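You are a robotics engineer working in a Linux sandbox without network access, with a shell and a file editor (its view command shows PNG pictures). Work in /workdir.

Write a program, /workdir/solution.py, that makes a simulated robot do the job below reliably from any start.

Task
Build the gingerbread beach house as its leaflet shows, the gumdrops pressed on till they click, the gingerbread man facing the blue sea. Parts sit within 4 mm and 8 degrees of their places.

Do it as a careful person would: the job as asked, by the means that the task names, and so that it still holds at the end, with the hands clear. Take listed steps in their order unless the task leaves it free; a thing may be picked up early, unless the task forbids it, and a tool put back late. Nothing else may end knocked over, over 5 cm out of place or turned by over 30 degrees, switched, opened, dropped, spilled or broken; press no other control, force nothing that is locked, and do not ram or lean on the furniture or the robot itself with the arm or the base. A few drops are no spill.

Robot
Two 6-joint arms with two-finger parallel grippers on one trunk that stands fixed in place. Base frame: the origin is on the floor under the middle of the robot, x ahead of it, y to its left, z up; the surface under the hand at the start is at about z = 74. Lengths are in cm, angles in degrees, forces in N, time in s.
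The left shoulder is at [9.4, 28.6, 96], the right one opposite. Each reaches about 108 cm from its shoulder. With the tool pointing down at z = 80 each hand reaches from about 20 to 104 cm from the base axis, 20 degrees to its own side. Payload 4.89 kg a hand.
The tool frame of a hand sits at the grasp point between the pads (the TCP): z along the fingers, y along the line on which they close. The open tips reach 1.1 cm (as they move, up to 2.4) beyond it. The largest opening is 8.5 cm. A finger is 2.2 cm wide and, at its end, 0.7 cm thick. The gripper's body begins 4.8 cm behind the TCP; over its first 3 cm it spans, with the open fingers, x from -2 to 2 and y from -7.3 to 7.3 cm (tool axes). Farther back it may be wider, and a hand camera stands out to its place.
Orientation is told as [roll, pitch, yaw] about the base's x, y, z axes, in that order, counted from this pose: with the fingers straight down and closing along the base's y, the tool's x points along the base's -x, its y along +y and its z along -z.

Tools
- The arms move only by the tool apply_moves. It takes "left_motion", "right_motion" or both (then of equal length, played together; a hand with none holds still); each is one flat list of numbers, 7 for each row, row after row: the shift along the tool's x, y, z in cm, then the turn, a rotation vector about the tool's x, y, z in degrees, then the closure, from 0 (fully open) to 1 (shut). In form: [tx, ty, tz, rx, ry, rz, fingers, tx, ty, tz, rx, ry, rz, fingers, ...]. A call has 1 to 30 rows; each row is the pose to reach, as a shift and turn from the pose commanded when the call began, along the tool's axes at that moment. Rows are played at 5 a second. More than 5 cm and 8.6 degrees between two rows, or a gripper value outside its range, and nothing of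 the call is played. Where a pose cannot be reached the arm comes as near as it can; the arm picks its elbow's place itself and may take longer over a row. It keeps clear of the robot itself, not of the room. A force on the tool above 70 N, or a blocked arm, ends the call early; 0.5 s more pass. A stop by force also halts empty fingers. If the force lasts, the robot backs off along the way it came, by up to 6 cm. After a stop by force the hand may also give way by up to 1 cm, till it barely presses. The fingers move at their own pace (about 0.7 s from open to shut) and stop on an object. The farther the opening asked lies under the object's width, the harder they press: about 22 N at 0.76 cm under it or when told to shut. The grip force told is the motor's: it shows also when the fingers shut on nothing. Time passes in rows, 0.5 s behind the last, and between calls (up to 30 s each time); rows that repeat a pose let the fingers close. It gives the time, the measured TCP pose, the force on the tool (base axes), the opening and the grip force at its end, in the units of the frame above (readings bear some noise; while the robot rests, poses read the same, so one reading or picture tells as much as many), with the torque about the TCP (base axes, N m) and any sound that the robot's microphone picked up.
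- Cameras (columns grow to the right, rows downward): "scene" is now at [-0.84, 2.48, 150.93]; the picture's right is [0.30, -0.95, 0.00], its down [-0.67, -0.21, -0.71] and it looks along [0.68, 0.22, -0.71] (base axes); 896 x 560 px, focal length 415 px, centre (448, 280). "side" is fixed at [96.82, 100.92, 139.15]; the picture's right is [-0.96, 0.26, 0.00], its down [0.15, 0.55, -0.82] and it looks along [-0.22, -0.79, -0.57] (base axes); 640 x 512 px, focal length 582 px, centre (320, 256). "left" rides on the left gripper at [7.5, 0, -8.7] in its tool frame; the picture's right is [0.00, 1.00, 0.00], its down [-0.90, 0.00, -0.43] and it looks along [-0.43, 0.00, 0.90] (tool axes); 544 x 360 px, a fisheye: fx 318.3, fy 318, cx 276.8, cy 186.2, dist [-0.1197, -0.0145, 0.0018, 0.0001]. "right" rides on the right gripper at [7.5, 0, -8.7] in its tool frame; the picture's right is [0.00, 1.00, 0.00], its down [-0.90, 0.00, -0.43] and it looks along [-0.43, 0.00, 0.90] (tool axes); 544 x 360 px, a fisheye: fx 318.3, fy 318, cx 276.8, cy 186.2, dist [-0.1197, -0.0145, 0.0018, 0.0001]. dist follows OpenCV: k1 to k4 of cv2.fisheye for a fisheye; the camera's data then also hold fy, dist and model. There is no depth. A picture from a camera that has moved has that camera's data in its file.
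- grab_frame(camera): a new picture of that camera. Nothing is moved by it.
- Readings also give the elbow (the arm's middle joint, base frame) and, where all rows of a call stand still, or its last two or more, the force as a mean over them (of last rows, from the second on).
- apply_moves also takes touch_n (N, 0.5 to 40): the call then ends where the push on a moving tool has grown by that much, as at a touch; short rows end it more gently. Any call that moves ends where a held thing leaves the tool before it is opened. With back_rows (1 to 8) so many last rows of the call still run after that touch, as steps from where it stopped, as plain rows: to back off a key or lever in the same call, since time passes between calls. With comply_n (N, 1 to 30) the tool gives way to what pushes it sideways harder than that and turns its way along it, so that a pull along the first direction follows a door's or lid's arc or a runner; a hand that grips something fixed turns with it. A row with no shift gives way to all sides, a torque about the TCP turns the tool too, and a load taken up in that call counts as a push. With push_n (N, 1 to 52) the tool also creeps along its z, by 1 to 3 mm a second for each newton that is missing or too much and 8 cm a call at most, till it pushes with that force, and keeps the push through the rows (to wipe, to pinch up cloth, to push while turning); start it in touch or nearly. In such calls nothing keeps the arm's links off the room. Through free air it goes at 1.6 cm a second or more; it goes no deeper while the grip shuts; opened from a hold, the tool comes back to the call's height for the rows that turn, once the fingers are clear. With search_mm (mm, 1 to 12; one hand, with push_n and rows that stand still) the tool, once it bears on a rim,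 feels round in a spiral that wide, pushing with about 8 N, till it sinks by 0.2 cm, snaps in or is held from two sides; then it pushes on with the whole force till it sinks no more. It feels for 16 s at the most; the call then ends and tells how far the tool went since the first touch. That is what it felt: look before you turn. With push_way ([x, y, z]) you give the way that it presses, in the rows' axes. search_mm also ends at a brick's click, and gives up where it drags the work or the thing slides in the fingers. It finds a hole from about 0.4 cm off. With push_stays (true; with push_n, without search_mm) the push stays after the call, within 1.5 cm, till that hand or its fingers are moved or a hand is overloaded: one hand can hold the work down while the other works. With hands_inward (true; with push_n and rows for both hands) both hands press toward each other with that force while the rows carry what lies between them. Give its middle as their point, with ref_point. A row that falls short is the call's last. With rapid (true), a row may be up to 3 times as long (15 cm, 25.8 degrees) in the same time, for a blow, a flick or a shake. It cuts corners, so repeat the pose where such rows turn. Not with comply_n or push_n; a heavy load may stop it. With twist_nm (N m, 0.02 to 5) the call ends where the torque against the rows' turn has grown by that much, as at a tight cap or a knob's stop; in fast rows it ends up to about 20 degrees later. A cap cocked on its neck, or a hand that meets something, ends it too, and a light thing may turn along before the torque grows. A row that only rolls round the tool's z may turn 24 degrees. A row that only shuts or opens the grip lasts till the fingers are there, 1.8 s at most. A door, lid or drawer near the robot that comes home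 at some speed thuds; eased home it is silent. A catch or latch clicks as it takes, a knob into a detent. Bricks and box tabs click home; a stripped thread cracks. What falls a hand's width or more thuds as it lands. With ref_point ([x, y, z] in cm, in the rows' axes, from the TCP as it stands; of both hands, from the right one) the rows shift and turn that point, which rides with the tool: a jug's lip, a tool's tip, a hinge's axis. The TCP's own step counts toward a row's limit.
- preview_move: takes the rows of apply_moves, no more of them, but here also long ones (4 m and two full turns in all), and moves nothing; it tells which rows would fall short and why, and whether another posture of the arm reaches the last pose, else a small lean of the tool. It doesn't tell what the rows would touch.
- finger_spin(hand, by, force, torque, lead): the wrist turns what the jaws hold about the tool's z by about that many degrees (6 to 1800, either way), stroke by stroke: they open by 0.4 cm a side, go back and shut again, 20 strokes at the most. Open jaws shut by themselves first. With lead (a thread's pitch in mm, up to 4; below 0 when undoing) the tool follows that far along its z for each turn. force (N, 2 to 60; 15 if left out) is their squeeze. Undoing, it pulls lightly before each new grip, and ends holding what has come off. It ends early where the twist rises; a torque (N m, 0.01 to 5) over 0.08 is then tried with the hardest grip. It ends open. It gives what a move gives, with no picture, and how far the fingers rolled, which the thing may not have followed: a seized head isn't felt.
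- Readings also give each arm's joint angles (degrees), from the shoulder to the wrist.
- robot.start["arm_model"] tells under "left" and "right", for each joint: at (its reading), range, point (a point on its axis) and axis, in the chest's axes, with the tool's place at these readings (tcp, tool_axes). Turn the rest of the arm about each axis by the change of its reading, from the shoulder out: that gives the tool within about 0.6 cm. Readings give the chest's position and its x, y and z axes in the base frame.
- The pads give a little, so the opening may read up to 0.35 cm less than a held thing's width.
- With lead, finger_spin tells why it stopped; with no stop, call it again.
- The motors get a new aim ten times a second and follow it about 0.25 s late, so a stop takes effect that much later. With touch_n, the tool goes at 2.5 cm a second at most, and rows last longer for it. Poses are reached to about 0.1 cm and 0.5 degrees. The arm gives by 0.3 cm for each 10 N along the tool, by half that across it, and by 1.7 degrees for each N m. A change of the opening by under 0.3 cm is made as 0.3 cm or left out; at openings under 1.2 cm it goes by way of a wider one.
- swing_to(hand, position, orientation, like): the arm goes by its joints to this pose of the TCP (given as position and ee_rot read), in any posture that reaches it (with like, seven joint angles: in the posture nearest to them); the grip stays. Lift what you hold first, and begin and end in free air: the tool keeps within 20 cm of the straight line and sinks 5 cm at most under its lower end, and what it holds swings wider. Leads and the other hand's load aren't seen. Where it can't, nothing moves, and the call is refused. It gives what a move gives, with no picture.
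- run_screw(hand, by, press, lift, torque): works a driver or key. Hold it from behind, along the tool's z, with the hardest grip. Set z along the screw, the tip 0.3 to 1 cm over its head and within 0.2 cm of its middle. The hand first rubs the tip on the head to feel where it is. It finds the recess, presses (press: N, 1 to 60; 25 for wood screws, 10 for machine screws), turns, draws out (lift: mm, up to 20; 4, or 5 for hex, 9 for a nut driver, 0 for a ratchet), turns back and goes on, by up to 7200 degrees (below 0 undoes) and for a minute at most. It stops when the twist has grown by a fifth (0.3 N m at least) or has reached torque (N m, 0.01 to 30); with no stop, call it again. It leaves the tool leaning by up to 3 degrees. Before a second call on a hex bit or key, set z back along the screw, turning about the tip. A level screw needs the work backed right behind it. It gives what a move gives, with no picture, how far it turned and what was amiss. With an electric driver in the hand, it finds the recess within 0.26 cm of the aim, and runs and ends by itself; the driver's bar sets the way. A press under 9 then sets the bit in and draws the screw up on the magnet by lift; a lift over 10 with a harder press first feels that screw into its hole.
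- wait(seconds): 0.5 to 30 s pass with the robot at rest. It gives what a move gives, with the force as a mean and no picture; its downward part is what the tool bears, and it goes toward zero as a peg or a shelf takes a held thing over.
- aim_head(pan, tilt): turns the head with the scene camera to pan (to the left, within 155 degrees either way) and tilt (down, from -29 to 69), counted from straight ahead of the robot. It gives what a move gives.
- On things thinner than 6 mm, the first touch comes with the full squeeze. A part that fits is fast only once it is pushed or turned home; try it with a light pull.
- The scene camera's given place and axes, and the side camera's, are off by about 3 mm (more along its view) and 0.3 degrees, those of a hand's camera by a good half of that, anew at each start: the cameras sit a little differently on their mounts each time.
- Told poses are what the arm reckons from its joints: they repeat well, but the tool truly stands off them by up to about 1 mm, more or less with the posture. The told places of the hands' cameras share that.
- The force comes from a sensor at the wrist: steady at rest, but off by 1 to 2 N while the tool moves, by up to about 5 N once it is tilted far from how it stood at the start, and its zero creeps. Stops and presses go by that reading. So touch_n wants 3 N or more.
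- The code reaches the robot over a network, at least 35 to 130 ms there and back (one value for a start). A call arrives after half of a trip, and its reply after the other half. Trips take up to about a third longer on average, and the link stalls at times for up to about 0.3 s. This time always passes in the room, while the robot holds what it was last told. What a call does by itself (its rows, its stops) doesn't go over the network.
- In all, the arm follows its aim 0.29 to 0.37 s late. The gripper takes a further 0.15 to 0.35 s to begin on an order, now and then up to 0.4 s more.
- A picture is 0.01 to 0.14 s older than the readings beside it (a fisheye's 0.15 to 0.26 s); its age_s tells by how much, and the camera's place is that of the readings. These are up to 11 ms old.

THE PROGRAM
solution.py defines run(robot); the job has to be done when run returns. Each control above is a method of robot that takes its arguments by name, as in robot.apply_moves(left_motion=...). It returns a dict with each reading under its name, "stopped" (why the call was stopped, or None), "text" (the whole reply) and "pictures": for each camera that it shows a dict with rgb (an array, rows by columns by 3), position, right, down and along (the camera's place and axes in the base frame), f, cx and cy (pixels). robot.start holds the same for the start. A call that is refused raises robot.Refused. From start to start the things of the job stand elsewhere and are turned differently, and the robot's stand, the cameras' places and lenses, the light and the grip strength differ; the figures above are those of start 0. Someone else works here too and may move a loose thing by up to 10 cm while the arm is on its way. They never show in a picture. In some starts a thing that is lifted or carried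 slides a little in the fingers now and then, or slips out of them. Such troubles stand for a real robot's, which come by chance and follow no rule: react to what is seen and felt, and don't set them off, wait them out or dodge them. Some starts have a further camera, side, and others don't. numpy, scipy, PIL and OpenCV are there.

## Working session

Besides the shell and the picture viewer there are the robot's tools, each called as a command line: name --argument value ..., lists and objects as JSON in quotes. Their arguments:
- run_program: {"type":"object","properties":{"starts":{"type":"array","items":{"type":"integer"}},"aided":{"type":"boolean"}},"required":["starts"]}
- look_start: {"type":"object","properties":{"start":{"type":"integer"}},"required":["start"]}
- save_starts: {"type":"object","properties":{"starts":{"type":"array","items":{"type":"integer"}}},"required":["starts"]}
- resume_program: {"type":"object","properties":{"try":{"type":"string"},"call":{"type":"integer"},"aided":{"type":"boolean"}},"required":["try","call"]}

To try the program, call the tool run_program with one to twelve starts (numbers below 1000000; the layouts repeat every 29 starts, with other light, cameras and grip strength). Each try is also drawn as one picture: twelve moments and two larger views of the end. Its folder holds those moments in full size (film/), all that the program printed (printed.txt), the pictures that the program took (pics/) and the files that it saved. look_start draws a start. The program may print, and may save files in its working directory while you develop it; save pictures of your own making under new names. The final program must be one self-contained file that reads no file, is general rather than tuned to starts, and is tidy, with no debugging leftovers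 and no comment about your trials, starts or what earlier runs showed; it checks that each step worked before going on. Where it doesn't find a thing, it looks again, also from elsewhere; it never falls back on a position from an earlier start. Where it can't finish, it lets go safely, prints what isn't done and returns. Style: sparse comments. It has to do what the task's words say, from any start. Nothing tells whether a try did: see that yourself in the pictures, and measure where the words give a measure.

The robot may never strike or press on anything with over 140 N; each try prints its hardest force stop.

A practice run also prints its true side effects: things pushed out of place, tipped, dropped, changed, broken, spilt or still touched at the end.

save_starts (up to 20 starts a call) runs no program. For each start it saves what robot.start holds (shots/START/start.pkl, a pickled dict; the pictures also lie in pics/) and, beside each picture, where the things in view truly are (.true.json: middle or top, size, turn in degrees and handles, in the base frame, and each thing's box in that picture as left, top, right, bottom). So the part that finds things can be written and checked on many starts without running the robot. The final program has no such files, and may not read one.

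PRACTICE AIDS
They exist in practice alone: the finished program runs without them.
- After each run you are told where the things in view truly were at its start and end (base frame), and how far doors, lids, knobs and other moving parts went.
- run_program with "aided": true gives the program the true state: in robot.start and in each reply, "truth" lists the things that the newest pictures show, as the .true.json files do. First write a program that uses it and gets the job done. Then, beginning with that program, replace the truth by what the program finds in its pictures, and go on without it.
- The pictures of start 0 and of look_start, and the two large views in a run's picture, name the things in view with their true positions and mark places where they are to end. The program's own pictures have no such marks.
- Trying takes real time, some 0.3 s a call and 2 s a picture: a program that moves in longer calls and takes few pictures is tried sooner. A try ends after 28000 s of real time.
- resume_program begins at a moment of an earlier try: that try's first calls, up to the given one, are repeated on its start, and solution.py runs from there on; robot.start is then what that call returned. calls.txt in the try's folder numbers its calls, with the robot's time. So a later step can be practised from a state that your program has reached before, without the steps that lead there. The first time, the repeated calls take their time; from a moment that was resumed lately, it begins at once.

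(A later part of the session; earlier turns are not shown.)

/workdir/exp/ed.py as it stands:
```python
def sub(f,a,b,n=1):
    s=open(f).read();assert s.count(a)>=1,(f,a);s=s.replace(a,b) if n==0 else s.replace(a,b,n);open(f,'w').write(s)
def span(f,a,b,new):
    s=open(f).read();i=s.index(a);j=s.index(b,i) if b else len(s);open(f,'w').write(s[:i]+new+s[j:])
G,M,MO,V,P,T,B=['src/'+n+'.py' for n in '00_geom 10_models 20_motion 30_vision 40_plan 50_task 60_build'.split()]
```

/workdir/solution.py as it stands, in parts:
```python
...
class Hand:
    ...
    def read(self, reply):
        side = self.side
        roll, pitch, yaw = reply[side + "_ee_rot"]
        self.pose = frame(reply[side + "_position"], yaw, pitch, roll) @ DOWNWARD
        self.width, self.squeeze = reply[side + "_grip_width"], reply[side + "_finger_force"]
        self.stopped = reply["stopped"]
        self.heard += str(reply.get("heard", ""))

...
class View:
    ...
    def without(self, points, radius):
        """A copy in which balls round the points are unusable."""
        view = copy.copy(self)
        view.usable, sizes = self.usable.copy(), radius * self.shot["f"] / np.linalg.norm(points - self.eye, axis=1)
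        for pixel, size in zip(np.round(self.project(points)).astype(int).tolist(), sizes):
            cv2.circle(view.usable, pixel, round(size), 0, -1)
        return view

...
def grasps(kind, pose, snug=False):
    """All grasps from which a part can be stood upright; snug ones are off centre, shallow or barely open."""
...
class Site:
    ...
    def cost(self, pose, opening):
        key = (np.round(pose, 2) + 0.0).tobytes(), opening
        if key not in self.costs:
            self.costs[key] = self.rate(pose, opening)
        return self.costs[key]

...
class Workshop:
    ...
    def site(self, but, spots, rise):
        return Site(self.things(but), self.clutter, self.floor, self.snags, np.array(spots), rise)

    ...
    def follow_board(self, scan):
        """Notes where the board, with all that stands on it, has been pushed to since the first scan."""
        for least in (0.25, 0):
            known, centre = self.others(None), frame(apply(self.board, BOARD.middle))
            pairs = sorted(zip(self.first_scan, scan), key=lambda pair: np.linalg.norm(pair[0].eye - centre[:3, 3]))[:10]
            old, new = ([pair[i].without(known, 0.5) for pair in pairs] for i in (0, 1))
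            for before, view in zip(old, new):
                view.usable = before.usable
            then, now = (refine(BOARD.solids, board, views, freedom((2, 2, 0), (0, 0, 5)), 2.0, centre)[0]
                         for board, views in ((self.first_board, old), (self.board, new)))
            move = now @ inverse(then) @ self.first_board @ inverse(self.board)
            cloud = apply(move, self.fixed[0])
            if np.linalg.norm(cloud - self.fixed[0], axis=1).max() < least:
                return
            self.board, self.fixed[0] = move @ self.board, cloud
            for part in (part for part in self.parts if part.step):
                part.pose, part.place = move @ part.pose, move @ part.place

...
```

```bash
cd /workdir && sed -n 1520,2020p solution.py
```

```text
        base = self.base_of(step)
        if base is None:
            return self.board
        if base.kind is DECK:
            told = base.pose @ inverse(base.step.place)
            turn = (heading(told) - heading(self.board) + 90) % 180 - 90
            return frame((*told[:2, 3], self.board[2, 3]), heading(self.board) + turn)
        top = (0, 0, base.kind.top)
        return shifted(self.board, (apply(base.pose, top) - apply(self.board @ base.step.place, top)) * [1, 1, 0])

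    # ---- planning

    def plan(self, part, places, rim, extra=()):
        """The best (cost, grasp, place) for taking a part to one of the places."""
        here = self.site(part, [part.middle()], part.sunk + 0.5)
        there = self.site(part, [place[:3, 3] for place in places], rim + 1.2)
        for snug in (False, True):
            options = [*grasps(part.kind, part.pose, snug), *extra]
            best = best_grasp(options, part.kind.cloud, part.pose, places, here, there)
            if best[0] < 6:
                break
        return best

    def free_places(self, part, pose, share=1.0):
        """Roomy places on the mat, in easy reach, for a part turned from pose by a share of the way to rest."""
        kind, rest = part.kind, part.kind.eased(pose, share)
        tree = cKDTree(self.things(part)[:, :2])
        outline = kind.cloud[::len(kind.cloud) // 60 + 1]
        grid = itertools.product(*(np.arange(lo, hi, 2.5) for lo, hi in zip(self.mat.min(0), self.mat.max(0))))
        rated = []
        for spot in (spot for spot in grid if outside_by(self.mat, np.array(spot)) < -2):
            for yaw in range(0, 360, 30):
                place = frame((*spot, self.ground), yaw) @ rest
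                points = apply(place, outline)
                room = min(tree.query(points[:, :2])[0].min(), 2 - outside_by(self.mat, points).max(),
                           max(4.0, 0.7 * kind.top))
                far = np.linalg.norm(place[:2, 3] - SHOULDER[:2])
                if room > 0.8:
                    rated.append((max(far - 80, 0) / 8 + np.linalg.norm(place[:2, 3] - pose[:2, 3]) / 25 - room, place))
        places = [place for _, place in sorted(rated, key=lambda entry: entry[0])[:200]]
        if kind.flank and places:
            site = self.site(part, [place[:3, 3] for place in places], 0.5)
            easy = lambda place: (1 for grasp in grasps(kind, place) if site.cost(place @ grasp.pose, grasp.opening) < 5)
            places.sort(key=lambda place: -sum(itertools.islice(easy(place), 8 if kind.size > 2 else 2)))
        return [place @ turn for place in places[:10] for turn in turns(kind)] if pose[2, 2] < -0.6 else places[:36]

    # ---- handling

    def look_again(self, part, hover):
        """Goes to hover over a part, measures it closely and checks that it is still there."""
        kind = part.kind
        first = self.look_from(self.beside(hover))
        self.travel(hover)
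        views = self.unblocked([first, self.snap()], part)
        level = leaning(part.pose) < 2
        pose, share = refine(kind.shapes, part.pose, views, freedom((0.3, 0.3, 0.1), (0.2, 0.2, 2) if level else 3),
                             0.35, frame(part.middle()), part.floor)
        if min(share, agreement(kind, pose, views[-1], part.floor)) < 0.68 * part.share:
            part.lost = True
            raise Setback(f"the {kind.name} is not where it was")
        if share > 0.45:
            part.pose = pose

    def reach_for(self, part, grasp):
        """Brings the open fingers round a part."""
        hand, kind = self.hand, part.kind
        over = height_along(part.pose @ grasp.pose, grasp.width, part.cloud())
        hand.opening = max(grasp.opening, 3.5)
        self.look_again(part, within_reach(backed(part.pose @ grasp.pose, over + 3)))
        goal, hand.opening = part.pose @ grasp.pose, grasp.opening
        self.go(between(hand.pose, backed(goal, over + 0.8), 1.5) + [backed(goal, over + 0.8)])
        hand.follow([backed(goal, by) for by in np.arange(over + 0.3, 0, -0.5)] + [goal] * 2, touch_n=5)
        self.grasp = grasp
        if difference(hand.pose, goal)[0] > 0.35:
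            part.lost = True
            self.snags.append((goal, 0.4))
            raise Setback(f"the fingers did not get round the {kind.name}")

    def fetch(self, part, grasp):
        """Grips a part and lifts it clear."""
        hand, kind = self.hand, part.kind
        self.reach_for(part, grasp)
        hand.grip(max(grasp.width - kind.squeeze, GENTLEST))
        for _ in range(3 * grasp.rough):
            if hand.squeeze < 5 and hand.opening > GENTLEST + 0.32:
                hand.grip(hand.opening - 0.32)
        missed = not (hand.holds() and abs(hand.width - grasp.width + 0.08) < 0.3 + grasp.rough) or hand.stopped
        if missed or grasp.rough:
            self.snags.append((hand.pose, 1.6 if grasp.rough else 0.4))
        if missed:
            part.lost = True
            raise Setback(f"the fingers missed the {kind.name}")
        self.held, self.in_hand = part, inverse(hand.pose) @ part.pose
        self.in_hand[1, 3] = inverse(grasp.pose)[1, 3]
        self.dismiss_helper()
        top = shifted(hand.pose, (part.sunk + 0.5) * UP)
        part.floor = part.sunk = 0.0
        clear = max(map(within_reach, (backed(top, BACK), shifted(top, BACK * UP))),
                    key=lambda end: self.room_along(between(top, end, 0.5)))
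        self.go(between(hand.pose, top, 0.6) + between(top, clear, 1.5))

    def hand_over(self, slanted):
        """Passes the held cookie to the right hand, which then holds it upright for a new grip."""
        part, helper = self.held, self.helper
        x, z, tilt = part.kind.wing
        wing = tool((x, 0, z), 0, tilt) @ frame((0, 0, -tip_depth(0.6)))
        self.travel(slanted @ inverse(self.in_hand))
        helper.opening, self.passed = 2.4, part
        helper.move(backed(MEETING @ SLANT @ wing, 9), rest=1)
        if helper.move(MEETING @ SLANT @ wing, step=0.6, rest=2, touch_n=5):
            helper.grip(GENTLEST)
        if not helper.holds():
            self.dismiss_helper()
            raise Setback(f"the right hand missed the {part.kind.name}")
        self.release(slanted, 0.0, 0.0)
        self.go(between(self.hand.pose, backed(self.hand.pose, 14), 3))
        helper.move(MEETING @ wing, rest=1)
        part.pose, part.share = helper.pose @ inverse(MEETING @ SLANT @ wing) @ slanted, 0.3
        if not helper.holds():
            part.lost = True
            self.dismiss_helper()
            raise Setback(f"the {part.kind.name} left the right hand")

    def dismiss_helper(self):
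        if self.passed:
            self.helper.grip(2.4)
            self.helper.move(backed(self.helper.pose, 9), step=1.5)
            self.helper.move(tool(RIGHT_ASIDE, 0))
            self.passed = None

    def hover_over(self, place, rim):
        """Carries the held part over its place; a flat one is measured anew in the fingers."""
        kind = self.held.kind
        self.travel(within_reach(backed(shifted(place @ inverse(self.in_hand), (rim + 1.2) * UP), BACK)))
        view = self.snap()
        if kind.girth > 2:
            carried = view.told @ inverse(self.mount)
            pose, share = refine(kind.shapes, carried @ self.in_hand, [view], freedom((0.3, 0.08, 0.3), (0.7, 3, 0.7)),
                                 0.6, carried @ frame((0, 0, 2)), squash=0.03)
            slid, turned = difference(carried @ self.in_hand, pose)
            if share > 0.6 and (slid > 0.25 or turned > 2):
                self.in_hand = inverse(carried) @ pose
        return view

    def turn_true(self, place):
        """Turns the held part on its pin by as much as it has twisted in the fingers."""
        pose, share = refine(self.held.kind.shapes, place, [self.snap()], freedom(0.1, (1, 1, 8)), 0.7)
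        error = rotation_vector(inverse(pose) @ place)[2]
        if share > 0.45 and abs(error) > 3.5:
            self.go(between(self.hand.pose, place @ frame(yaw=error) @ inverse(place) @ self.hand.pose, 1.0))

    def lower(self, place, rim):
        """Feels the held part down into its place; gives how far short it stopped, or None on the rim."""
        hand, kind = self.hand, self.held.kind
        seat = place @ inverse(self.in_hand)
        ahead = unit(np.cross(seat[:3, 1], UP))
        entered, slid = min(rim, 2.4) - 0.45, 0.0

        def short():
            self.check_hold()
            return hand.pose[2, 3] - seat[2, 3] - slid

        def sink(along, across, start, end=-0.4):
            offset, raised = along * ahead + across * np.cross(UP, ahead), shifted(hand.pose, (start - short()) * UP)
            rise = between(hand.pose, raised, 0.4) + [raised] if start > short() else []
            heights = np.linspace(start + slid, end, max(int((start + slid - end) / 0.2), 0) + 2)
            hand.follow(rise + [shifted(seat, offset + height * UP) for height in heights], touch_n=4)

        def coax():
            if short() > min(entered, 0.3):
                hand.push_down(6, rows=10, comply_n=1.5)

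        arrived = hand.follow(between(hand.pose, shifted(seat, (rim + 1.2) * UP), 0.5), touch_n=6)
        sink(0, 0, short() + (-0.2 if arrived else 0.6), rim + 0.3)
        if not hand.stopped:
            sink(0, 0, short(), 0.0 if kind is RIDGE and not rim else -0.4)
        if short() > rim + 2.2:
            return None
        # The grip narrows the deck, so that it may drop over its pins only when let go.
        if not rim or kind is DECK:
            return short()
        coax()
        if short() > entered and kind is not WALL:
            # The face beside the hole tells how far the part has slid down in the fingers.
            sink(0, 0.5, short() + rim + 0.4)
            slid = max(short() - rim, 0)
            self.in_hand = inverse(shifted(seat, slid * UP)) @ place
        deepest = np.inf
        for along, across in PECKS:
            if short() > entered:
                sink(along, across, max(short(), rim) + 0.4)
                if short() < deepest - 0.12:
                    coax()
                deepest = min(deepest, short())
        return short() if short() <= entered else None

    def let_go(self, part):
        hand = self.hand
        clear = backed(hand.pose, height_along(hand.pose, hand.width, part.cloud()) + 3)
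        hand.grip(self.grasp.opening)
        self.go([within_reach(pose) for pose in between(hand.pose, clear, 1.2) + [clear] * 2])

    def release(self, place, floor, sunk):
        part, self.held = self.held, None
        part.pose, part.floor, part.sunk = place, floor, sunk
        if part.kind.wing:
            # Between barely open fingers a cookie comes to rest upright.
            self.hand.grip(self.hand.width + 0.45)
        self.let_go(part)

    def put_aside(self):
        """Puts the held part back in its holder or down on the mat."""
        part = self.held
        pose = self.hand.pose @ self.in_hand
        for places, rim in (([] if part.home is None else [part.home @ turn for turn in turns(part.kind)], HOLDER),
                            (self.free_places(part, pose), 0), (self.free_places(part, pose, 0.5), 0)):
            if places:
                site = self.site(part, [place[:3, 3] for place in places], rim + 1.2)
                rated = [(site.cost(place @ inverse(self.in_hand), self.grasp.opening), place) for place in places]
                cost, place = min(rated, key=lambda entry: entry[0])
                if cost < np.inf and self.set_down(place, rim):
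                    return
        raise Trouble(f"there is no place to put the {part.kind.name} down")

    def set_down(self, place, rim):
        self.hover_over(place, rim)
        if self.lower(place, rim) is None:
            self.go(between(self.hand.pose, within_reach(shifted(self.hand.pose, 2 * UP)), 0.5))
            return False
        self.release(place, self.as_packed(self.held.kind)[1] if rim else 0.0, rim)
        self.stale = True
        return True

    def press(self, part, high, forces):
        """Presses on a part's top with the shut fingers, harder till it clicks; gives how high it then stands."""
        hand = self.hand
        top, rise = apply(part.pose, (0, 0, part.kind.top)), max(high, 0.5) + 1.2
        site = self.site(part, [top], rise)
        poses = [tool(top, yaw, tilt) @ frame((0, 0, -tip_depth(0)))
                 for yaw in range(-180, 180, 15) for tilt in TILTS[:7]]
        now = tool_angles(hand.pose)
        goal = min(poses, key=lambda pose: site.cost(pose, 0.0) + np.linalg.norm(tool_angles(pose) - now) / 90)
        hand.opening = 0.0
        self.travel(shifted(goal, rise * UP))
        touched = not hand.move(shifted(goal, -0.5 * UP), step=0.25, rest=1, touch_n=4)
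        for force in forces:
            if touched and "snap" not in hand.heard:
                hand.push_down(force)
        high = hand.pose[2, 3] - goal[2, 3]
        self.go([within_reach(shifted(hand.pose, up * UP)) for up in (0.5, 1.2, 2.5)])
        hand.opening = 3.5
        self.go([within_reach(shifted(hand.pose, 1.5 * UP))] * 4)
        return high

    def drag(self, deck):
        """Draws the deck nearer, where no square grip reaches its handle; tells whether it could."""
        hand, site = self.hand, self.site(deck, [deck.middle()], 0.5)
        inward = np.degrees(np.arctan2(*(SHOULDER - deck.middle())[1::-1]))
        tree, cloud = cKDTree(self.things(deck)[:, :2]), deck.cloud()[::5]
        shifts = [frame(yaw=inward + turn)[:3, 0] * length
                  for length in (4.5, 3) for turn in (0, 15, -15, 30, -30, 45, -45)]
        for shift in (shift for shift in shifts if tree.query((cloud + shift)[:, :2])[0].min() > 1.5):
            place = shifted(deck.pose, shift)
            grasp = best_grasp(corner_grasps(), DECK.cloud, deck.pose, [place], site, site)[1]
            if grasp is not None:
                self.reach_for(deck, grasp)
                for opening in np.arange(grasp.width - 0.3, 1.1, -0.32):
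                    if hand.squeeze < 5:
                        hand.grip(opening)
                hand.move(shifted(hand.pose, shift), step=0.4, rest=1, touch_n=8)
                deck.pose, deck.lost, self.stale = place, True, True
                self.let_go(deck)
                return True
        return False

    def sits(self, part, place, views, least):
        """Fits a part where it was left; tells whether the views show it in its place."""
        kind, centre, views = part.kind, frame(part.middle()), self.unblocked(views, part)
        spread = freedom(0.4, (3, 3, 3 if kind.symmetry else 0))
        pose, part.share = refine(kind.shapes, part.pose, views, spread, 0.5, centre, part.floor)
        held_still = refine(kind.shapes, place, views, freedom(0.03, 0.4), 0.2, centre, part.floor)[1]
        off = apply(pose, kind.middle) - apply(place, kind.middle)
        slack = 0.42 if kind in (DECK, GABLE, WALL) else min(0.28 + 0.05 * self.misfits[kind], 0.42)
        fits = (np.hypot(*off[:2]) < slack and abs(off[2]) < 0.42 and difference(place, pose)[1] < 6
                and part.share > least)
        if not fits and held_still > max(0.82 * part.share, least - 0.03):
            pose, fits = place, True
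        if part.share > 0.6:
            part.pose = pose
        return fits

    def inspect(self, part, place, views):
        """Checks that a part sits in its place, from more sides where the views leave doubt."""
        if self.sits(part, place, views, 0.58):
            return
        yaw = tool_angles(self.hand.pose)[0]
        views = views + [self.look_at(part.middle(), (yaw + turn + 180) % 360 - 180, 22) for turn in (70, -70)]
        if self.sits(part, place, views, 0.45):
            return
        part.lost = part.share <= 0.6
        if part.lost:
            self.take_stock()
        if not part.lost or part not in self.parts:
            self.misfits[part.kind] += 1
            raise Setback(f"the {part.kind.name} does not sit in its place")
        part.lost = False
        print(f"The {part.kind.name} cannot be made out in its place, nor anywhere else.")

    # ---- the steps

    def obstacles(self, step):
        """The loose parts that lie on or over a step's place."""
        tree = cKDTree(apply(self.board @ step.place, step.kind.cloud)[:, :2])
        loose = [part for part in self.parts if not (part.step or part.lost or self.passed)]
        return [part for part in loose if tree.query(part.cloud()[:, :2])[0].min() < 0.3]

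    def candidates(self, step):
        return [part for part in self.obstacles(step) if part.kind is step.kind] or self.spares(step.kind)

    def choose(self, step):
        """The free part that is easiest to bring to the step's place, with its plan."""
        if self.stale or not self.spares(step.kind):
            self.take_stock(step.kind)
        if not self.spares(step.kind):
            raise Trouble(f"the {step.kind.name} is nowhere to be seen")
        places = [shifted(self.frame_of(step) @ step.place, step.drop * UP) @ turn for turn in turns(step.kind)]
        plans = [(part, self.plan(part, places, step.rim)) for part in self.candidates(step)]
        return min(plans, key=lambda entry: entry[1][0])

    def ways_to_rearrange(self, part):
        """Yields (places, rim, further grasps), the best way first."""
        kind, lying = part.kind, lying_grasps(part.kind, part.pose)
        if part.home is not None and difference(part.home, part.pose)[0] > 1:
            yield [part.home @ turn for turn in turns(kind) + [frame(yaw=180)]], HOLDER, []
        if kind.wing and abs(part.pose[2, 1]) > 0.7 and kind is self.open_steps()[0].kind:
            yield [MEETING @ SLANT @ frame(yaw=yaw) for yaw in (0, 180)], 0, lying
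        if not kind.wing:
            yield self.free_places(part, part.pose), 0, lying
        if not part.floor and part is not self.passed:
            rough = rough_grasps(kind, part.pose)
            for share in (1.0, 0.5, 0.0):
                yield self.free_places(part, part.pose, share), 0, rough

    def rearrange(self, part):
        """Brings a part to where it is easier to take; tells whether a grasp for that was found."""
        for places, rim, extra in self.ways_to_rearrange(part):
            _, grasp, place = self.plan(part, places, rim, extra) if places else (0, None, None)
            if grasp is not None:
                self.fetch(part, grasp)
                if difference(place, MEETING)[0] < 1:
                    self.hand_over(place)
                elif not self.set_down(place, rim):
                    raise Setback(f"the {part.kind.name} could not be put down")
                return True
        return False

    def make_room(self, part):
        """Sets a neighbour aside that keeps the hand from a part; tells whether there was one."""
        kind, pose = part.kind, part.pose
        options = grasps(kind, pose, True) + lying_grasps(kind, pose) + rough_grasps(kind, pose)
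        loose = [other for other in self.parts if not (other.step or other.lost or other is part)]
        for other in sorted(loose, key=lambda other: np.linalg.norm(other.middle() - part.middle()))[:4]:
            other.lost = True
            site = self.site(part, [part.middle()], part.sunk + 0.5)
            other.lost = False
            if any(site.cost(pose @ grasp.pose, grasp.opening) < np.inf for grasp in options) and self.rearrange(other):
                return True
        return False

    def attempt(self, step):
        """Tries a step once; tells whether it is done."""
        kind = step.kind
        for ridge in (part for part in self.parts if part.kind is RIDGE and kind is ROOF and not part.lost):
            if ridge.pose[2, 3] > self.ground + APEX:
                ridge.step = None
                if self.rearrange(ridge):
                    return False
        part, (cost, grasp, place) = self.choose(step)
        if grasp is None and not self.passed:
            self.stale = True
            part, (cost, grasp, place) = self.choose(step)
        if any(self.rearrange(other) for other in self.obstacles(step) if other.kind is not kind):
            return False
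        if cost > 9 and kind is DECK and part.pose[2, 3] < self.ground + 0.5 and self.drag(part):
            return False
        if grasp is None:
            spares = self.candidates(step)
            if any(map(self.rearrange, spares)) or any(map(self.make_room, spares)):
                return False
            raise Trouble(f"the {kind.name} cannot be gripped where it lies")
        self.fetch(part, grasp)
        self.hand.heard = ""
        view = self.hover_over(place, step.rim)
        if step.base is BOARD:
            board, share = refine(BOARD.openings, self.board, [view], freedom((0.05, 0.05, 0), (0, 0, 0.1)), 0.25,
                                  frame(place[:3, 3]))
            if share > 0.4:
                place = board @ inverse(self.board) @ place
        short = self.lower(place, step.rim)
        if short is None:
            raise Setback(f"the {kind.name} did not go into its place")
        if kind is PALM:
            self.turn_true(place)
        elif kind is SURFBOARD:
            # Let go just over the slot's floor, it settles upright and cannot jam askew.
            self.go([shifted(self.hand.pose, 0.3 * UP)] * 2)
        place, short = shifted(place, -step.drop * UP), short + step.drop
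        self.release(place, self.level_of(step), step.rim)
        if kind in (RED_DROP, GREEN_DROP):
            short = self.press(part, short, (12, 18, 26, 36, 48))
        elif step.rim and short > 0.3:
            short = self.press(part, short, (6,))
        if step.rim and short > 0.4:
            part.pose = shifted(place, short * UP)
        if "snap" not in self.hand.heard or kind not in (RED_DROP, GREEN_DROP):
            self.inspect(part, place, [self.snap(), self.look_from(self.beside(self.hand.pose))])
        part.step, part.place = step, place
        return True

    def recover(self):
        """Frees the hand after a setback."""
        hand = self.hand
        if self.held:
            hand.move(within_reach(shifted(hand.pose, 2 * UP)), step=0.5, touch_n=8)
            self.check_hold()
            self.put_aside()
        else:
            hand.grip(max(hand.opening, hand.width + SPARE))
            hand.move(within_reach(backed(hand.pose, 4)), step=1.0)
        if self.passed:
            self.helper.grip(GENTLEST)
            self.passed.lost = not self.helper.holds()
            if self.passed.lost:
                self.dismiss_helper()

    def carry_out(self, step):
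        upset = False
        for _ in range(14):
            try:
                if upset:
                    self.recover()
                upset = False
                if self.attempt(step):
                    return
            except Setback as why:
                print(f"Trying again: {why}.")
                upset = self.stale = True
        raise Trouble(f"the {step.kind.name} would not go into its place")

    def review(self):
        """Looks the finished work over; a loose part that has left its place counts as not done."""
        self.hand.opening = FULL_OPENING
        views = [self.look_at(apply(self.board, spot), yaw, 27, tilt) for spot, yaw, tilt in (
            ((11, -2, 6), 60, 0), ((11, -2, 6), -20, 10), ((5, 0, 9), -45, 0),
            ((0, 0, 11), -45, -10), ((0, 0, 11), -120, 0))]
        for part in list(self.parts):
            if part.step and part.kind in (ROOF, RIDGE, TRUNK, PALM, MAN, SURFBOARD):
                try:
                    self.inspect(part, part.place, views)
                except Setback as why:
                    print(f"Trying again: {why}.")
                    part.step = None

    def build(self):
        self.survey(self.find_board())
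        for _ in range(3):
            if self.open_steps():
                while self.open_steps():
                    self.carry_out(self.open_steps()[0])
                self.review()

    def withdraw(self):
        """Puts down what the hand still holds and takes it away from the work."""
        hand, mishaps = self.hand, (Setback, Trouble, self.robot.Refused)
        with suppress(*mishaps):
            self.recover()
        with suppress(*mishaps):
            if self.held:
                hand.move(shifted(hand.pose, (self.ground - hand.pose[2, 3]) * UP), step=0.4, touch_n=4)
                self.release(hand.pose @ self.in_hand, 0.0, 0.0)
        with suppress(*mishaps):
            self.travel(tool(ASIDE, 0))
        with suppress(*mishaps):
            if self.passed:
                self.helper.move(tool(MEETING[:3, 3], 0))
                self.helper.move(tool((*MEETING[:2, 3], self.ground), 0), step=0.5, touch_n=4)
                self.dismiss_helper()


def run(robot):
    builder = Builder(robot)
    try:
        builder.build()
    except (Setback, Trouble, robot.Refused) as why:
        print(f"Stopped: {why}.")
    builder.withdraw()
    undone = [step.kind.name for step in builder.open_steps()]
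    print(f"Not done: {', '.join(undone)}." if undone else "The beach house is built.")
```

```bash
cd /workdir && PYTHONPATH=exp python3 - <<'E'
from ed import *
sub(T, """            pairs = sorted(zip(self.first_scan, scan), key=lambda pair: np.linalg.norm(pair[0].eye - centre[:3, 3]))[:10]
            old, new = ([pair[i].without(known, 0.5) for pair in pairs] for i in (0, 1))""",
"""            pairs = sorted(zip(self.first_scan, scan), key=lambda pair: np.linalg.norm(pair[0].eye - centre[:3, 3]))
            old, new = ([pair[i].without(known, 0.5) for pair in pairs[:10]] for i in (0, 1))""")
sub(B, """            easy = lambda place: (1 for grasp in grasps(kind, place) if site.cost(place @ grasp.pose, grasp.opening) < 5)""",
"""            easy = lambda at: (1 for grasp in grasps(kind, at) if site.cost(at @ grasp.pose, grasp.opening) < 5)""")
E
python3 final.py && awk 'length>120' solution.py | wc -l && python3 -c "import ast;ast.parse(open('solution.py').read())" && grep -n "truth\|open(\|log(" solution.py | head; cp solution.py final_v2.py; rm -rf src_v11; cp -r src src_v11
```

```text
unused def run
undefined set()
2019 lines; longest 120 over 125: 0
0
525:    logs = np.log(rgb + 4)
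527:    dim = np.log(SAND[0]) - logs.max(-1)
594:        then, now = (np.log(pick(cv2.blur(view.rgb, (3, 3)), view.project(points)) + 4) for view in (self.before, self))
```

run_program --starts '[281,282,283,284,285,286,287,288,289,290]' --aided false

```text
start 281: the program ran to its end; ended at 1851 s after 1052 calls; force stops 0; side effects: none; picture: runs/046_start281/film.png
truly, at the start (base frame, cm): candy stilt middle [59.9, 22.8, 77.9], turned -135.0 degrees; candy stilt middle [56.5, 19.4, 77.9], turned -135.0 degrees; candy stilt middle [53.1, 16.1, 77.9], turned -135.0 degrees; candy stilt middle [49.7, 12.7, 77.9], turned -135.0 degrees; gingerbread deck middle [107.7, 36.0, 76.0], turned -136.0 degrees; gingerbread gable middle [100.5, 44.5, 79.8], turned -135.0 degrees; gingerbread wall middle [94.0, 51.0, 77.6], turned -135.0 degrees; gingerbread roof middle [80.2, 42.7, 75.8], turned 61.0 degrees; gingerbread gable middle [97.2, 47.7, 79.8], turned -135.0 degrees; gingerbread wall middle [90.7, 54.2, 77.6], turned -135.0 degrees; gingerbread roof middle [73.3, 33.4, 75.8], turned 46.0 degrees; ridge candy middle [87.1, 45.5, 76.2], turned -135.0 degrees; palm trunk middle [61.3, 3.0, 81.6], turned -135.0 degrees; palm top middle [70.9, 1.3, 75.6], turned -17.0 degrees; cookie surfboard middle [62.6, 15.9, 78.6], turned -135.0 degrees; gingerbread man middle [56.4, 9.8, 78.3], turned -135.0 degrees
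truly, at the end (base frame, cm): candy stilt middle [83.3, 21.4, 78.3], turned -122.0 degrees; candy stilt middle [91.4, 29.5, 78.3], turned -135.0 degrees; candy stilt middle [89.7, 15.1, 78.3], turned -138.0 degrees; candy stilt middle [97.8, 23.2, 78.3], turned -122.0 degrees; gingerbread deck middle [90.5, 22.4, 80.8], turned -134.0 degrees; gingerbread gable middle [88.5, 24.3, 84.2], turned 46.0 degrees; gingerbread wall middle [88.3, 20.1, 83.1], turned 136.0 degrees; gingerbread roof middle [88.3, 20.1, 88.0], turned 46.0 degrees; gingerbread gable middle [92.6, 20.4, 84.2], turned -135.0 degrees; gingerbread wall middle [92.8, 24.6, 83.1], turned 136.0 degrees; gingerbread roof middle [92.7, 24.6, 88.0], turned 46.0 degrees; ridge candy middle [90.5, 22.4, 89.5], turned -134.0 degrees; palm trunk middle [83.4, 11.6, 82.0], turned -119.0 degrees; palm top middle [83.4, 11.7, 88.2], turned 17.0 degrees; cookie surfboard middle [78.9, 20.4, 79.0], turned -135.0 degrees; gingerbread man middle [77.9, 16.0, 78.6], turned -135.0 degrees
Trying again: the green gumdrop left the fingers.
Trying again: the gable did not go into its place.
Trying again: the fingers missed the gable.
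Trying again: the fingers missed the gable.
Trying again: the fingers missed the gable.
The beach house is built.

start 282: the program ran to its end; ended at 788 s after 455 calls; force stops 0; side effects: none; picture: runs/046_start282/film.png
truly, at the start (base frame, cm): candy stilt middle [59.9, 22.8, 77.9], turned -135.0 degrees; candy stilt middle [56.5, 19.4, 77.9], turned -135.0 degrees; candy stilt middle [53.1, 16.1, 77.9], turned -135.0 degrees; candy stilt middle [49.7, 12.7, 77.9], turned -135.0 degrees; gingerbread deck middle [106.3, 36.5, 76.0], turned -135.0 degrees; gingerbread gable middle [100.5, 44.5, 79.8], turned -135.0 degrees; gingerbread wall middle [94.0, 51.0, 77.6], turned -135.0 degrees; gingerbread roof middle [77.5, 44.3, 75.8], turned -142.0 degrees; gingerbread gable middle [97.2, 47.7, 79.8], turned -135.0 degrees; gingerbread wall middle [90.7, 54.2, 77.6], turned -135.0 degrees; gingerbread roof middle [75.4, 33.8, 75.8], turned -135.0 degrees; ridge candy middle [87.1, 45.5, 76.2], turned -135.0 degrees; palm trunk middle [61.3, 3.0, 81.6], turned -135.0 degrees; palm top middle [68.0, 9.8, 75.6], turned -135.0 degrees; cookie surfboard middle [62.6, 15.9, 78.6], turned -135.0 degrees; gingerbread man middle [56.4, 9.8, 78.3], turned -135.0 degrees
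truly, at the end (base frame, cm): candy stilt middle [83.3, 21.5, 78.3], turned -121.0 degrees; candy stilt middle [91.3, 29.6, 78.3], turned -136.0 degrees; candy stilt middle [89.7, 15.1, 78.3], turned -135.0 degrees; candy stilt middle [97.8, 23.2, 78.3], turned -120.0 degrees; gingerbread deck middle [90.5, 22.3, 80.8], turned -135.0 degrees; gingerbread gable middle [88.5, 24.3, 84.2], turned -135.0 degrees; gingerbread wall middle [88.3, 20.1, 83.1], turned 136.0 degrees; gingerbread roof middle [92.6, 24.6, 88.0], turned -134.0 degrees; gingerbread gable middle [92.5, 20.3, 84.2], turned -135.0 degrees; gingerbread wall middle [92.8, 24.6, 83.1], turned 136.0 degrees; gingerbread roof middle [88.3, 20.1, 88.0], turned -134.0 degrees; ridge candy middle [90.5, 22.3, 89.5], turned -134.0 degrees; palm trunk middle [83.4, 11.6, 82.0], turned -120.0 degrees; palm top middle [83.3, 11.6, 88.2], turned -106.0 degrees; cookie surfboard middle [79.0, 20.4, 79.0], turned -135.0 degrees; gingerbread man middle [77.9, 15.9, 78.6], turned -135.0 degrees
The beach house is built.

start 283: the program ran to its end; ended at 823 s after 454 calls; force stops 0; side effects: none; picture: runs/046_start283/film.png
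truly, at the start (base frame, cm): candy stilt middle [59.9, 22.8, 77.9], turned -135.0 degrees; candy stilt middle [56.5, 19.4, 77.9], turned -135.0 degrees; candy stilt middle [53.1, 16.1, 77.9], turned -135.0 degrees; candy stilt middle [49.7, 12.7, 77.9], turned -135.0 degrees; gingerbread deck middle [107.0, 35.0, 76.0], turned 155.0 degrees; gingerbread gable middle [100.5, 44.5, 79.8], turned -135.0 degrees; gingerbread wall middle [94.0, 51.0, 77.6], turned -135.0 degrees; gingerbread roof middle [81.9, 40.3, 75.8], turned -135.0 degrees; gingerbread gable middle [97.2, 47.7, 79.8], turned -135.0 degrees; gingerbread wall middle [90.7, 54.2, 77.6], turned -135.0 degrees; gingerbread roof middle [71.1, 29.6, 75.8], turned 12.0 degrees; ridge candy middle [87.1, 45.5, 76.2], turned -135.0 degrees; palm trunk middle [61.3, 3.0, 81.6], turned -135.0 degrees; palm top middle [66.5, -1.3, 75.6], turned -138.0 degrees; cookie surfboard middle [62.6, 15.9, 78.6], turned -135.0 degrees; gingerbread man middle [56.4, 9.8, 78.3], turned -135.0 degrees
truly, at the end (base frame, cm): candy stilt middle [83.3, 21.5, 78.3], turned -120.0 degrees; candy stilt middle [91.4, 29.6, 78.3], turned -135.0 degrees; candy stilt middle [89.7, 15.1, 78.3], turned -135.0 degrees; candy stilt middle [97.8, 23.2, 78.3], turned -121.0 degrees; gingerbread deck middle [90.5, 22.3, 80.8], turned -135.0 degrees; gingerbread gable middle [88.5, 24.3, 84.2], turned -135.0 degrees; gingerbread wall middle [88.3, 20.1, 83.1], turned 135.0 degrees; gingerbread roof middle [92.7, 24.6, 88.0], turned -135.0 degrees; gingerbread gable middle [92.5, 20.3, 84.2], turned -135.0 degrees; gingerbread wall middle [92.8, 24.6, 83.1], turned 135.0 degrees; gingerbread roof middle [88.2, 20.2, 88.0], turned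 45.0 degrees; ridge candy middle [90.4, 22.4, 89.5], turned -135.0 degrees; palm trunk middle [83.5, 11.6, 82.0], turned -120.0 degrees; palm top middle [83.5, 11.6, 88.2], turned -165.0 degrees; cookie surfboard middle [79.0, 20.3, 79.0], turned -135.0 degrees; gingerbread man middle [77.9, 15.9, 78.6], turned -135.0 degrees
The beach house is built.

start 284: the program ran to its end; ended at 751 s after 453 calls; force stops 0; side effects: none; picture: runs/046_start284/film.png
truly, at the start (base frame, cm): candy stilt middle [59.9, 22.8, 77.9], turned -135.0 degrees; candy stilt middle [56.5, 19.4, 77.9], turned -135.0 degrees; candy stilt middle [53.1, 16.1, 77.9], turned -135.0 degrees; candy stilt middle [49.7, 12.7, 77.9], turned -135.0 degrees; gingerbread deck middle [107.2, 32.2, 76.0], turned -136.0 degrees; gingerbread gable middle [100.5, 44.5, 79.8], turned -135.0 degrees; gingerbread wall middle [94.0, 51.0, 77.6], turned -135.0 degrees; gingerbread roof middle [78.4, 43.6, 75.8], turned 63.0 degrees; gingerbread gable middle [97.2, 47.7, 79.8], turned -135.0 degrees; gingerbread wall middle [90.7, 54.2, 77.6], turned -135.0 degrees; gingerbread roof middle [75.4, 33.8, 75.8], turned -135.0 degrees; ridge candy middle [87.1, 45.5, 76.2], turned -135.0 degrees; palm trunk middle [61.3, 3.0, 81.6], turned -135.0 degrees; palm top middle [68.3, -2.3, 75.6], turned 165.0 degrees; cookie surfboard middle [62.6, 15.9, 78.6], turned -135.0 degrees; gingerbread man middle [56.4, 9.8, 78.3], turned -135.0 degrees
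truly, at the end (base frame, cm): candy stilt middle [83.3, 21.5, 78.3], turned -122.0 degrees; candy stilt middle [91.4, 29.6, 78.3], turned -136.0 degrees; candy stilt middle [89.7, 15.1, 78.3], turned -136.0 degrees; candy stilt middle [97.7, 23.2, 78.3], turned -121.0 degrees; gingerbread deck middle [90.5, 22.4, 80.8], turned -135.0 degrees; gingerbread gable middle [88.4, 24.4, 84.3], turned -135.0 degrees; gingerbread wall middle [88.3, 20.2, 83.1], turned 136.0 degrees; gingerbread roof middle [88.3, 20.2, 88.0], turned 46.0 degrees; gingerbread gable middle [92.5, 20.5, 84.2], turned -135.0 degrees; gingerbread wall middle [92.7, 24.7, 83.1], turned 136.0 degrees; gingerbread roof middle [92.6, 24.7, 88.0], turned -134.0 degrees; ridge candy middle [90.6, 22.3, 89.5], turned -134.0 degrees; palm trunk middle [83.5, 11.6, 82.0], turned -119.0 degrees; palm top middle [83.4, 11.7, 88.2], turned -163.0 degrees; cookie surfboard middle [78.9, 20.4, 79.0], turned -135.0 degrees; gingerbread man middle [77.9, 15.9, 78.6], turned -135.0 degrees
The beach house is built.

start 285: the program ran to its end; ended at 965 s after 551 calls; force stops 0; side effects: none; picture: runs/046_start285/film.png
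truly, at the start (base frame, cm): candy stilt middle [59.9, 22.8, 77.9], turned -135.0 degrees; candy stilt middle [56.5, 19.4, 77.9], turned -135.0 degrees; candy stilt middle [53.1, 16.1, 77.9], turned -135.0 degrees; candy stilt middle [49.7, 12.7, 77.9], turned -135.0 degrees; gingerbread deck middle [104.9, 32.7, 76.0], turned -58.0 degrees; gingerbread gable middle [100.5, 44.5, 79.8], turned -135.0 degrees; gingerbread wall middle [94.0, 51.0, 77.6], turned -135.0 degrees; gingerbread roof middle [81.9, 40.3, 75.8], turned -135.0 degrees; gingerbread gable middle [97.2, 47.7, 79.8], turned -135.0 degrees; gingerbread wall middle [90.7, 54.2, 77.6], turned -135.0 degrees; gingerbread roof middle [75.4, 33.8, 75.8], turned -135.0 degrees; ridge candy middle [87.1, 45.5, 76.2], turned -135.0 degrees; palm trunk middle [61.3, 3.0, 81.6], turned -135.0 degrees; palm top middle [76.0, 3.3, 75.6], turned 141.0 degrees; cookie surfboard middle [62.6, 15.9, 78.6], turned -135.0 degrees; gingerbread man middle [56.4, 9.8, 78.3], turned -135.0 degrees
truly, at the end (base frame, cm): candy stilt middle [83.3, 21.5, 78.3], turned -122.0 degrees; candy stilt middle [91.4, 29.6, 78.3], turned -135.0 degrees; candy stilt middle [89.7, 15.2, 78.3], turned -135.0 degrees; candy stilt middle [97.8, 23.2, 78.3], turned -121.0 degrees; gingerbread deck middle [90.5, 22.4, 80.8], turned -135.0 degrees; gingerbread gable middle [88.5, 24.5, 84.3], turned -134.0 degrees; gingerbread wall middle [88.3, 20.2, 83.1], turned 136.0 degrees; gingerbread roof middle [92.7, 24.7, 88.0], turned -135.0 degrees; gingerbread gable middle [92.6, 20.5, 84.2], turned -135.0 degrees; gingerbread wall middle [92.8, 24.8, 83.1], turned 135.0 degrees; gingerbread roof middle [88.3, 20.3, 88.0], turned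 -135.0 degrees; ridge candy middle [90.6, 22.4, 89.5], turned -135.0 degrees; palm trunk middle [83.5, 11.6, 82.0], turned -119.0 degrees; palm top middle [83.4, 11.6, 88.2], turned 135.0 degrees; cookie surfboard middle [78.9, 20.4, 79.0], turned -135.0 degrees; gingerbread man middle [77.9, 16.0, 78.6], turned -135.0 degrees
The beach house is built.

start 286: the program ran to its end; ended at 910 s after 517 calls; force stops 0; side effects: none; picture: runs/046_start286/film.png
truly, at the start (base frame, cm): candy stilt middle [59.9, 22.8, 77.9], turned -135.0 degrees; candy stilt middle [56.5, 19.4, 77.9], turned -135.0 degrees; candy stilt middle [53.1, 16.1, 77.9], turned -135.0 degrees; candy stilt middle [49.7, 12.7, 77.9], turned -135.0 degrees; gingerbread deck middle [106.3, 36.5, 76.0], turned -135.0 degrees; gingerbread gable middle [100.5, 44.5, 79.8], turned -135.0 degrees; gingerbread wall middle [94.0, 51.0, 77.6], turned -135.0 degrees; gingerbread roof middle [83.9, 39.6, 75.8], turned 74.0 degrees; gingerbread gable middle [97.2, 47.7, 79.8], turned -135.0 degrees; gingerbread wall middle [90.7, 54.2, 77.6], turned -135.0 degrees; gingerbread roof middle [75.4, 33.8, 75.8], turned -135.0 degrees; ridge candy middle [87.1, 45.5, 76.2], turned -135.0 degrees; palm trunk middle [61.3, 3.0, 81.6], turned -135.0 degrees; palm top middle [70.6, 2.0, 75.6], turned 42.0 degrees; cookie surfboard middle [62.6, 15.9, 78.6], turned -135.0 degrees; gingerbread man middle [56.4, 9.8, 78.3], turned -135.0 degrees
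truly, at the end (base frame, cm): candy stilt middle [83.3, 21.5, 78.3], turned -120.0 degrees; candy stilt middle [91.4, 29.6, 78.3], turned -133.0 degrees; candy stilt middle [89.7, 15.1, 78.3], turned -136.0 degrees; candy stilt middle [97.8, 23.2, 78.3], turned -122.0 degrees; gingerbread deck middle [90.5, 22.4, 80.8], turned -135.0 degrees; gingerbread gable middle [88.5, 24.3, 84.2], turned -135.0 degrees; gingerbread wall middle [88.3, 20.1, 83.1], turned 135.0 degrees; gingerbread roof middle [88.3, 20.2, 88.0], turned 46.0 degrees; gingerbread gable middle [92.5, 20.4, 84.2], turned -135.0 degrees; gingerbread wall middle [92.9, 24.7, 83.1], turned 136.0 degrees; gingerbread roof middle [92.7, 24.6, 88.0], turned -134.0 degrees; ridge candy middle [90.6, 22.3, 89.5], turned -134.0 degrees; palm trunk middle [83.5, 11.6, 82.0], turned -121.0 degrees; palm top middle [83.5, 11.7, 88.2], turned 75.0 degrees; cookie surfboard middle [79.0, 20.3, 79.0], turned -135.0 degrees; gingerbread man middle [77.9, 16.0, 78.6], turned -135.0 degrees
Trying again: the palm top does not sit in its place.
The beach house is built.

start 287: the program ran to its end; ended at 1086 s after 609 calls; force stops 0; side effects: none; picture: runs/046_start287/film.png
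truly, at the start (base frame, cm): candy stilt middle [59.9, 22.8, 77.9], turned -135.0 degrees; candy stilt middle [56.5, 19.4, 77.9], turned -135.0 degrees; candy stilt middle [53.1, 16.1, 77.9], turned -135.0 degrees; candy stilt middle [49.7, 12.7, 77.9], turned -135.0 degrees; gingerbread deck middle [106.3, 36.5, 76.0], turned -135.0 degrees; gingerbread gable middle [100.5, 44.5, 79.8], turned -135.0 degrees; gingerbread wall middle [94.0, 51.0, 77.6], turned -135.0 degrees; gingerbread roof middle [81.9, 40.3, 75.8], turned -135.0 degrees; gingerbread gable middle [97.2, 47.7, 79.8], turned -135.0 degrees; gingerbread wall middle [90.7, 54.2, 77.6], turned -135.0 degrees; gingerbread roof middle [75.4, 33.8, 75.8], turned -135.0 degrees; ridge candy middle [87.1, 45.5, 76.2], turned -135.0 degrees; palm trunk middle [61.3, 3.0, 81.6], turned -135.0 degrees; palm top middle [73.0, -0.2, 75.6], turned 90.0 degrees; cookie surfboard middle [62.6, 15.9, 78.6], turned -135.0 degrees; gingerbread man middle [56.4, 9.8, 78.3], turned -135.0 degrees
truly, at the end (base frame, cm): candy stilt middle [83.3, 21.5, 78.3], turned -120.0 degrees; candy stilt middle [91.4, 29.6, 78.3], turned -135.0 degrees; candy stilt middle [89.7, 15.1, 78.3], turned -135.0 degrees; candy stilt middle [97.8, 23.1, 78.3], turned -120.0 degrees; gingerbread deck middle [90.5, 22.3, 80.8], turned -135.0 degrees; gingerbread gable middle [88.6, 24.3, 84.2], turned -136.0 degrees; gingerbread wall middle [88.2, 20.0, 83.1], turned 135.0 degrees; gingerbread roof middle [88.3, 20.1, 88.0], turned -135.0 degrees; gingerbread gable middle [92.5, 20.3, 84.2], turned -136.0 degrees; gingerbread wall middle [92.8, 24.4, 83.1], turned 134.0 degrees; gingerbread roof middle [92.8, 24.4, 88.0], turned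 -135.0 degrees; ridge candy middle [90.5, 22.3, 89.5], turned -135.0 degrees; palm trunk middle [83.4, 11.6, 82.0], turned -120.0 degrees; palm top middle [83.4, 11.5, 88.2], turned 77.0 degrees; cookie surfboard middle [78.9, 20.4, 79.0], turned -135.0 degrees; gingerbread man middle [77.9, 16.0, 78.6], turned -135.0 degrees
Trying again: the fingers missed the red gumdrop.
The beach house is built.

start 288: the program ran to its end; ended at 777 s after 458 calls; force stops 0; side effects: none; picture: runs/046_start288/film.png
truly, at the start (base frame, cm): candy stilt middle [59.9, 22.8, 77.9], turned -135.0 degrees; candy stilt middle [56.5, 19.4, 77.9], turned -135.0 degrees; candy stilt middle [53.1, 16.1, 77.9], turned -135.0 degrees; candy stilt middle [49.7, 12.7, 77.9], turned -135.0 degrees; gingerbread deck middle [106.3, 36.5, 76.0], turned -135.0 degrees; gingerbread gable middle [100.5, 44.5, 79.8], turned -135.0 degrees; gingerbread wall middle [94.0, 51.0, 77.6], turned -135.0 degrees; gingerbread roof middle [81.9, 40.3, 75.8], turned -135.0 degrees; gingerbread gable middle [97.2, 47.7, 79.8], turned -135.0 degrees; gingerbread wall middle [90.7, 54.2, 77.6], turned -135.0 degrees; gingerbread roof middle [75.4, 33.8, 75.8], turned -135.0 degrees; ridge candy middle [87.1, 45.5, 76.2], turned -135.0 degrees; palm trunk middle [61.3, 3.0, 81.6], turned -135.0 degrees; palm top middle [75.9, 5.4, 75.6], turned -8.0 degrees; cookie surfboard middle [62.6, 15.9, 78.6], turned -135.0 degrees; gingerbread man middle [56.4, 9.8, 78.3], turned -135.0 degrees
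truly, at the end (base frame, cm): candy stilt middle [83.3, 21.5, 78.3], turned -121.0 degrees; candy stilt middle [91.4, 29.6, 78.3], turned -135.0 degrees; candy stilt middle [89.7, 15.1, 78.3], turned -133.0 degrees; candy stilt middle [97.8, 23.2, 78.3], turned -121.0 degrees; gingerbread deck middle [90.5, 22.3, 80.8], turned -134.0 degrees; gingerbread gable middle [88.5, 24.3, 84.2], turned -134.0 degrees; gingerbread wall middle [88.3, 20.1, 83.1], turned 135.0 degrees; gingerbread roof middle [92.7, 24.6, 88.0], turned -134.0 degrees; gingerbread gable middle [92.5, 20.4, 84.2], turned -134.0 degrees; gingerbread wall middle [92.8, 24.7, 83.1], turned 135.0 degrees; gingerbread roof middle [88.3, 20.2, 88.0], turned -134.0 degrees; ridge candy middle [90.6, 22.3, 89.5], turned -134.0 degrees; palm trunk middle [83.4, 11.6, 82.0], turned -120.0 degrees; palm top middle [83.4, 11.7, 88.2], turned 17.0 degrees; cookie surfboard middle [78.9, 20.4, 79.0], turned -134.0 degrees; gingerbread man middle [77.9, 16.0, 78.6], turned -135.0 degrees
The beach house is built.

start 289: the program ran to its end; ended at 807 s after 460 calls; force stops 0; side effects: none; picture: runs/046_start289/film.png
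truly, at the start (base frame, cm): candy stilt middle [59.9, 22.8, 77.9], turned -135.0 degrees; candy stilt middle [56.5, 19.4, 77.9], turned -135.0 degrees; candy stilt middle [53.1, 16.1, 77.9], turned -135.0 degrees; candy stilt middle [49.7, 12.7, 77.9], turned -135.0 degrees; gingerbread deck middle [106.8, 32.0, 76.0], turned -38.0 degrees; gingerbread gable middle [100.5, 44.5, 79.8], turned -135.0 degrees; gingerbread wall middle [94.0, 51.0, 77.6], turned -135.0 degrees; gingerbread roof middle [81.9, 40.3, 75.8], turned -135.0 degrees; gingerbread gable middle [97.2, 47.7, 79.8], turned -135.0 degrees; gingerbread wall middle [90.7, 54.2, 77.6], turned -135.0 degrees; gingerbread roof middle [75.4, 33.8, 75.8], turned -135.0 degrees; ridge candy middle [87.1, 45.5, 76.2], turned -135.0 degrees; palm trunk middle [61.3, 3.0, 81.6], turned -135.0 degrees; palm top middle [66.8, -1.6, 75.6], turned 120.0 degrees; cookie surfboard middle [62.6, 15.9, 78.6], turned -135.0 degrees; gingerbread man middle [56.4, 9.8, 78.3], turned -135.0 degrees
truly, at the end (base frame, cm): candy stilt middle [83.3, 21.4, 78.3], turned -121.0 degrees; candy stilt middle [91.4, 29.5, 78.3], turned -133.0 degrees; candy stilt middle [89.7, 15.1, 78.3], turned -133.0 degrees; candy stilt middle [97.8, 23.2, 78.3], turned -121.0 degrees; gingerbread deck middle [90.5, 22.3, 80.8], turned 45.0 degrees; gingerbread gable middle [88.5, 24.2, 84.2], turned -134.0 degrees; gingerbread wall middle [88.3, 20.0, 83.1], turned 136.0 degrees; gingerbread roof middle [92.7, 24.4, 88.0], turned -134.0 degrees; gingerbread gable middle [92.6, 20.3, 84.3], turned -135.0 degrees; gingerbread wall middle [92.7, 24.5, 83.1], turned 136.0 degrees; gingerbread roof middle [88.2, 20.1, 88.0], turned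 -134.0 degrees; ridge candy middle [90.5, 22.2, 89.5], turned -134.0 degrees; palm trunk middle [83.4, 11.6, 82.0], turned -121.0 degrees; palm top middle [83.4, 11.6, 88.2], turned 134.0 degrees; cookie surfboard middle [78.9, 20.4, 79.0], turned -135.0 degrees; gingerbread man middle [77.9, 16.0, 78.6], turned -135.0 degrees
The beach house is built.

start 290: the program ran to its end; ended at 924 s after 520 calls; force stops 0; side effects: none; picture: runs/046_start290/film.png
truly, at the start (base frame, cm): candy stilt middle [59.9, 22.8, 77.9], turned -135.0 degrees; candy stilt middle [56.5, 19.4, 77.9], turned -135.0 degrees; candy stilt middle [53.1, 16.1, 77.9], turned -135.0 degrees; candy stilt middle [49.7, 12.7, 77.9], turned -135.0 degrees; gingerbread deck middle [106.4, 33.7, 76.0], turned 125.0 degrees; gingerbread gable middle [100.5, 44.5, 79.8], turned -135.0 degrees; gingerbread wall middle [94.0, 51.0, 77.6], turned -135.0 degrees; gingerbread roof middle [81.9, 40.3, 75.8], turned -135.0 degrees; gingerbread gable middle [97.2, 47.7, 79.8], turned -135.0 degrees; gingerbread wall middle [90.7, 54.2, 77.6], turned -135.0 degrees; gingerbread roof middle [75.4, 33.8, 75.8], turned -135.0 degrees; ridge candy middle [87.1, 45.5, 76.2], turned -135.0 degrees; palm trunk middle [61.3, 3.0, 81.6], turned -135.0 degrees; palm top middle [74.0, 8.3, 75.6], turned -54.0 degrees; cookie surfboard middle [62.6, 15.9, 78.6], turned -135.0 degrees; gingerbread man middle [56.4, 9.8, 78.3], turned -135.0 degrees
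truly, at the end (base frame, cm): candy stilt middle [89.7, 15.2, 78.3], turned -136.0 degrees; candy stilt middle [83.3, 21.5, 78.3], turned -141.0 degrees; candy stilt middle [91.4, 29.6, 78.3], turned -121.0 degrees; candy stilt middle [97.8, 23.2, 78.3], turned -122.0 degrees; gingerbread deck middle [90.5, 22.4, 80.8], turned 45.0 degrees; gingerbread gable middle [88.5, 24.4, 84.2], turned -134.0 degrees; gingerbread wall middle [88.4, 20.1, 83.1], turned 136.0 degrees; gingerbread roof middle [88.4, 20.1, 88.1], turned -134.0 degrees; gingerbread gable middle [92.6, 20.4, 84.3], turned -135.0 degrees; gingerbread wall middle [92.9, 24.7, 83.1], turned 136.0 degrees; gingerbread roof middle [92.7, 24.6, 88.0], turned -134.0 degrees; ridge candy middle [90.6, 22.4, 89.5], turned -134.0 degrees; palm trunk middle [83.4, 11.6, 82.0], turned -120.0 degrees; palm top middle [83.5, 11.6, 88.2], turned -44.0 degrees; cookie surfboard middle [78.9, 20.4, 79.0], turned -135.0 degrees; gingerbread man middle [77.9, 16.0, 78.6], turned -135.0 degrees
Trying again: the stilt left the fingers.
The beach house is built.
```

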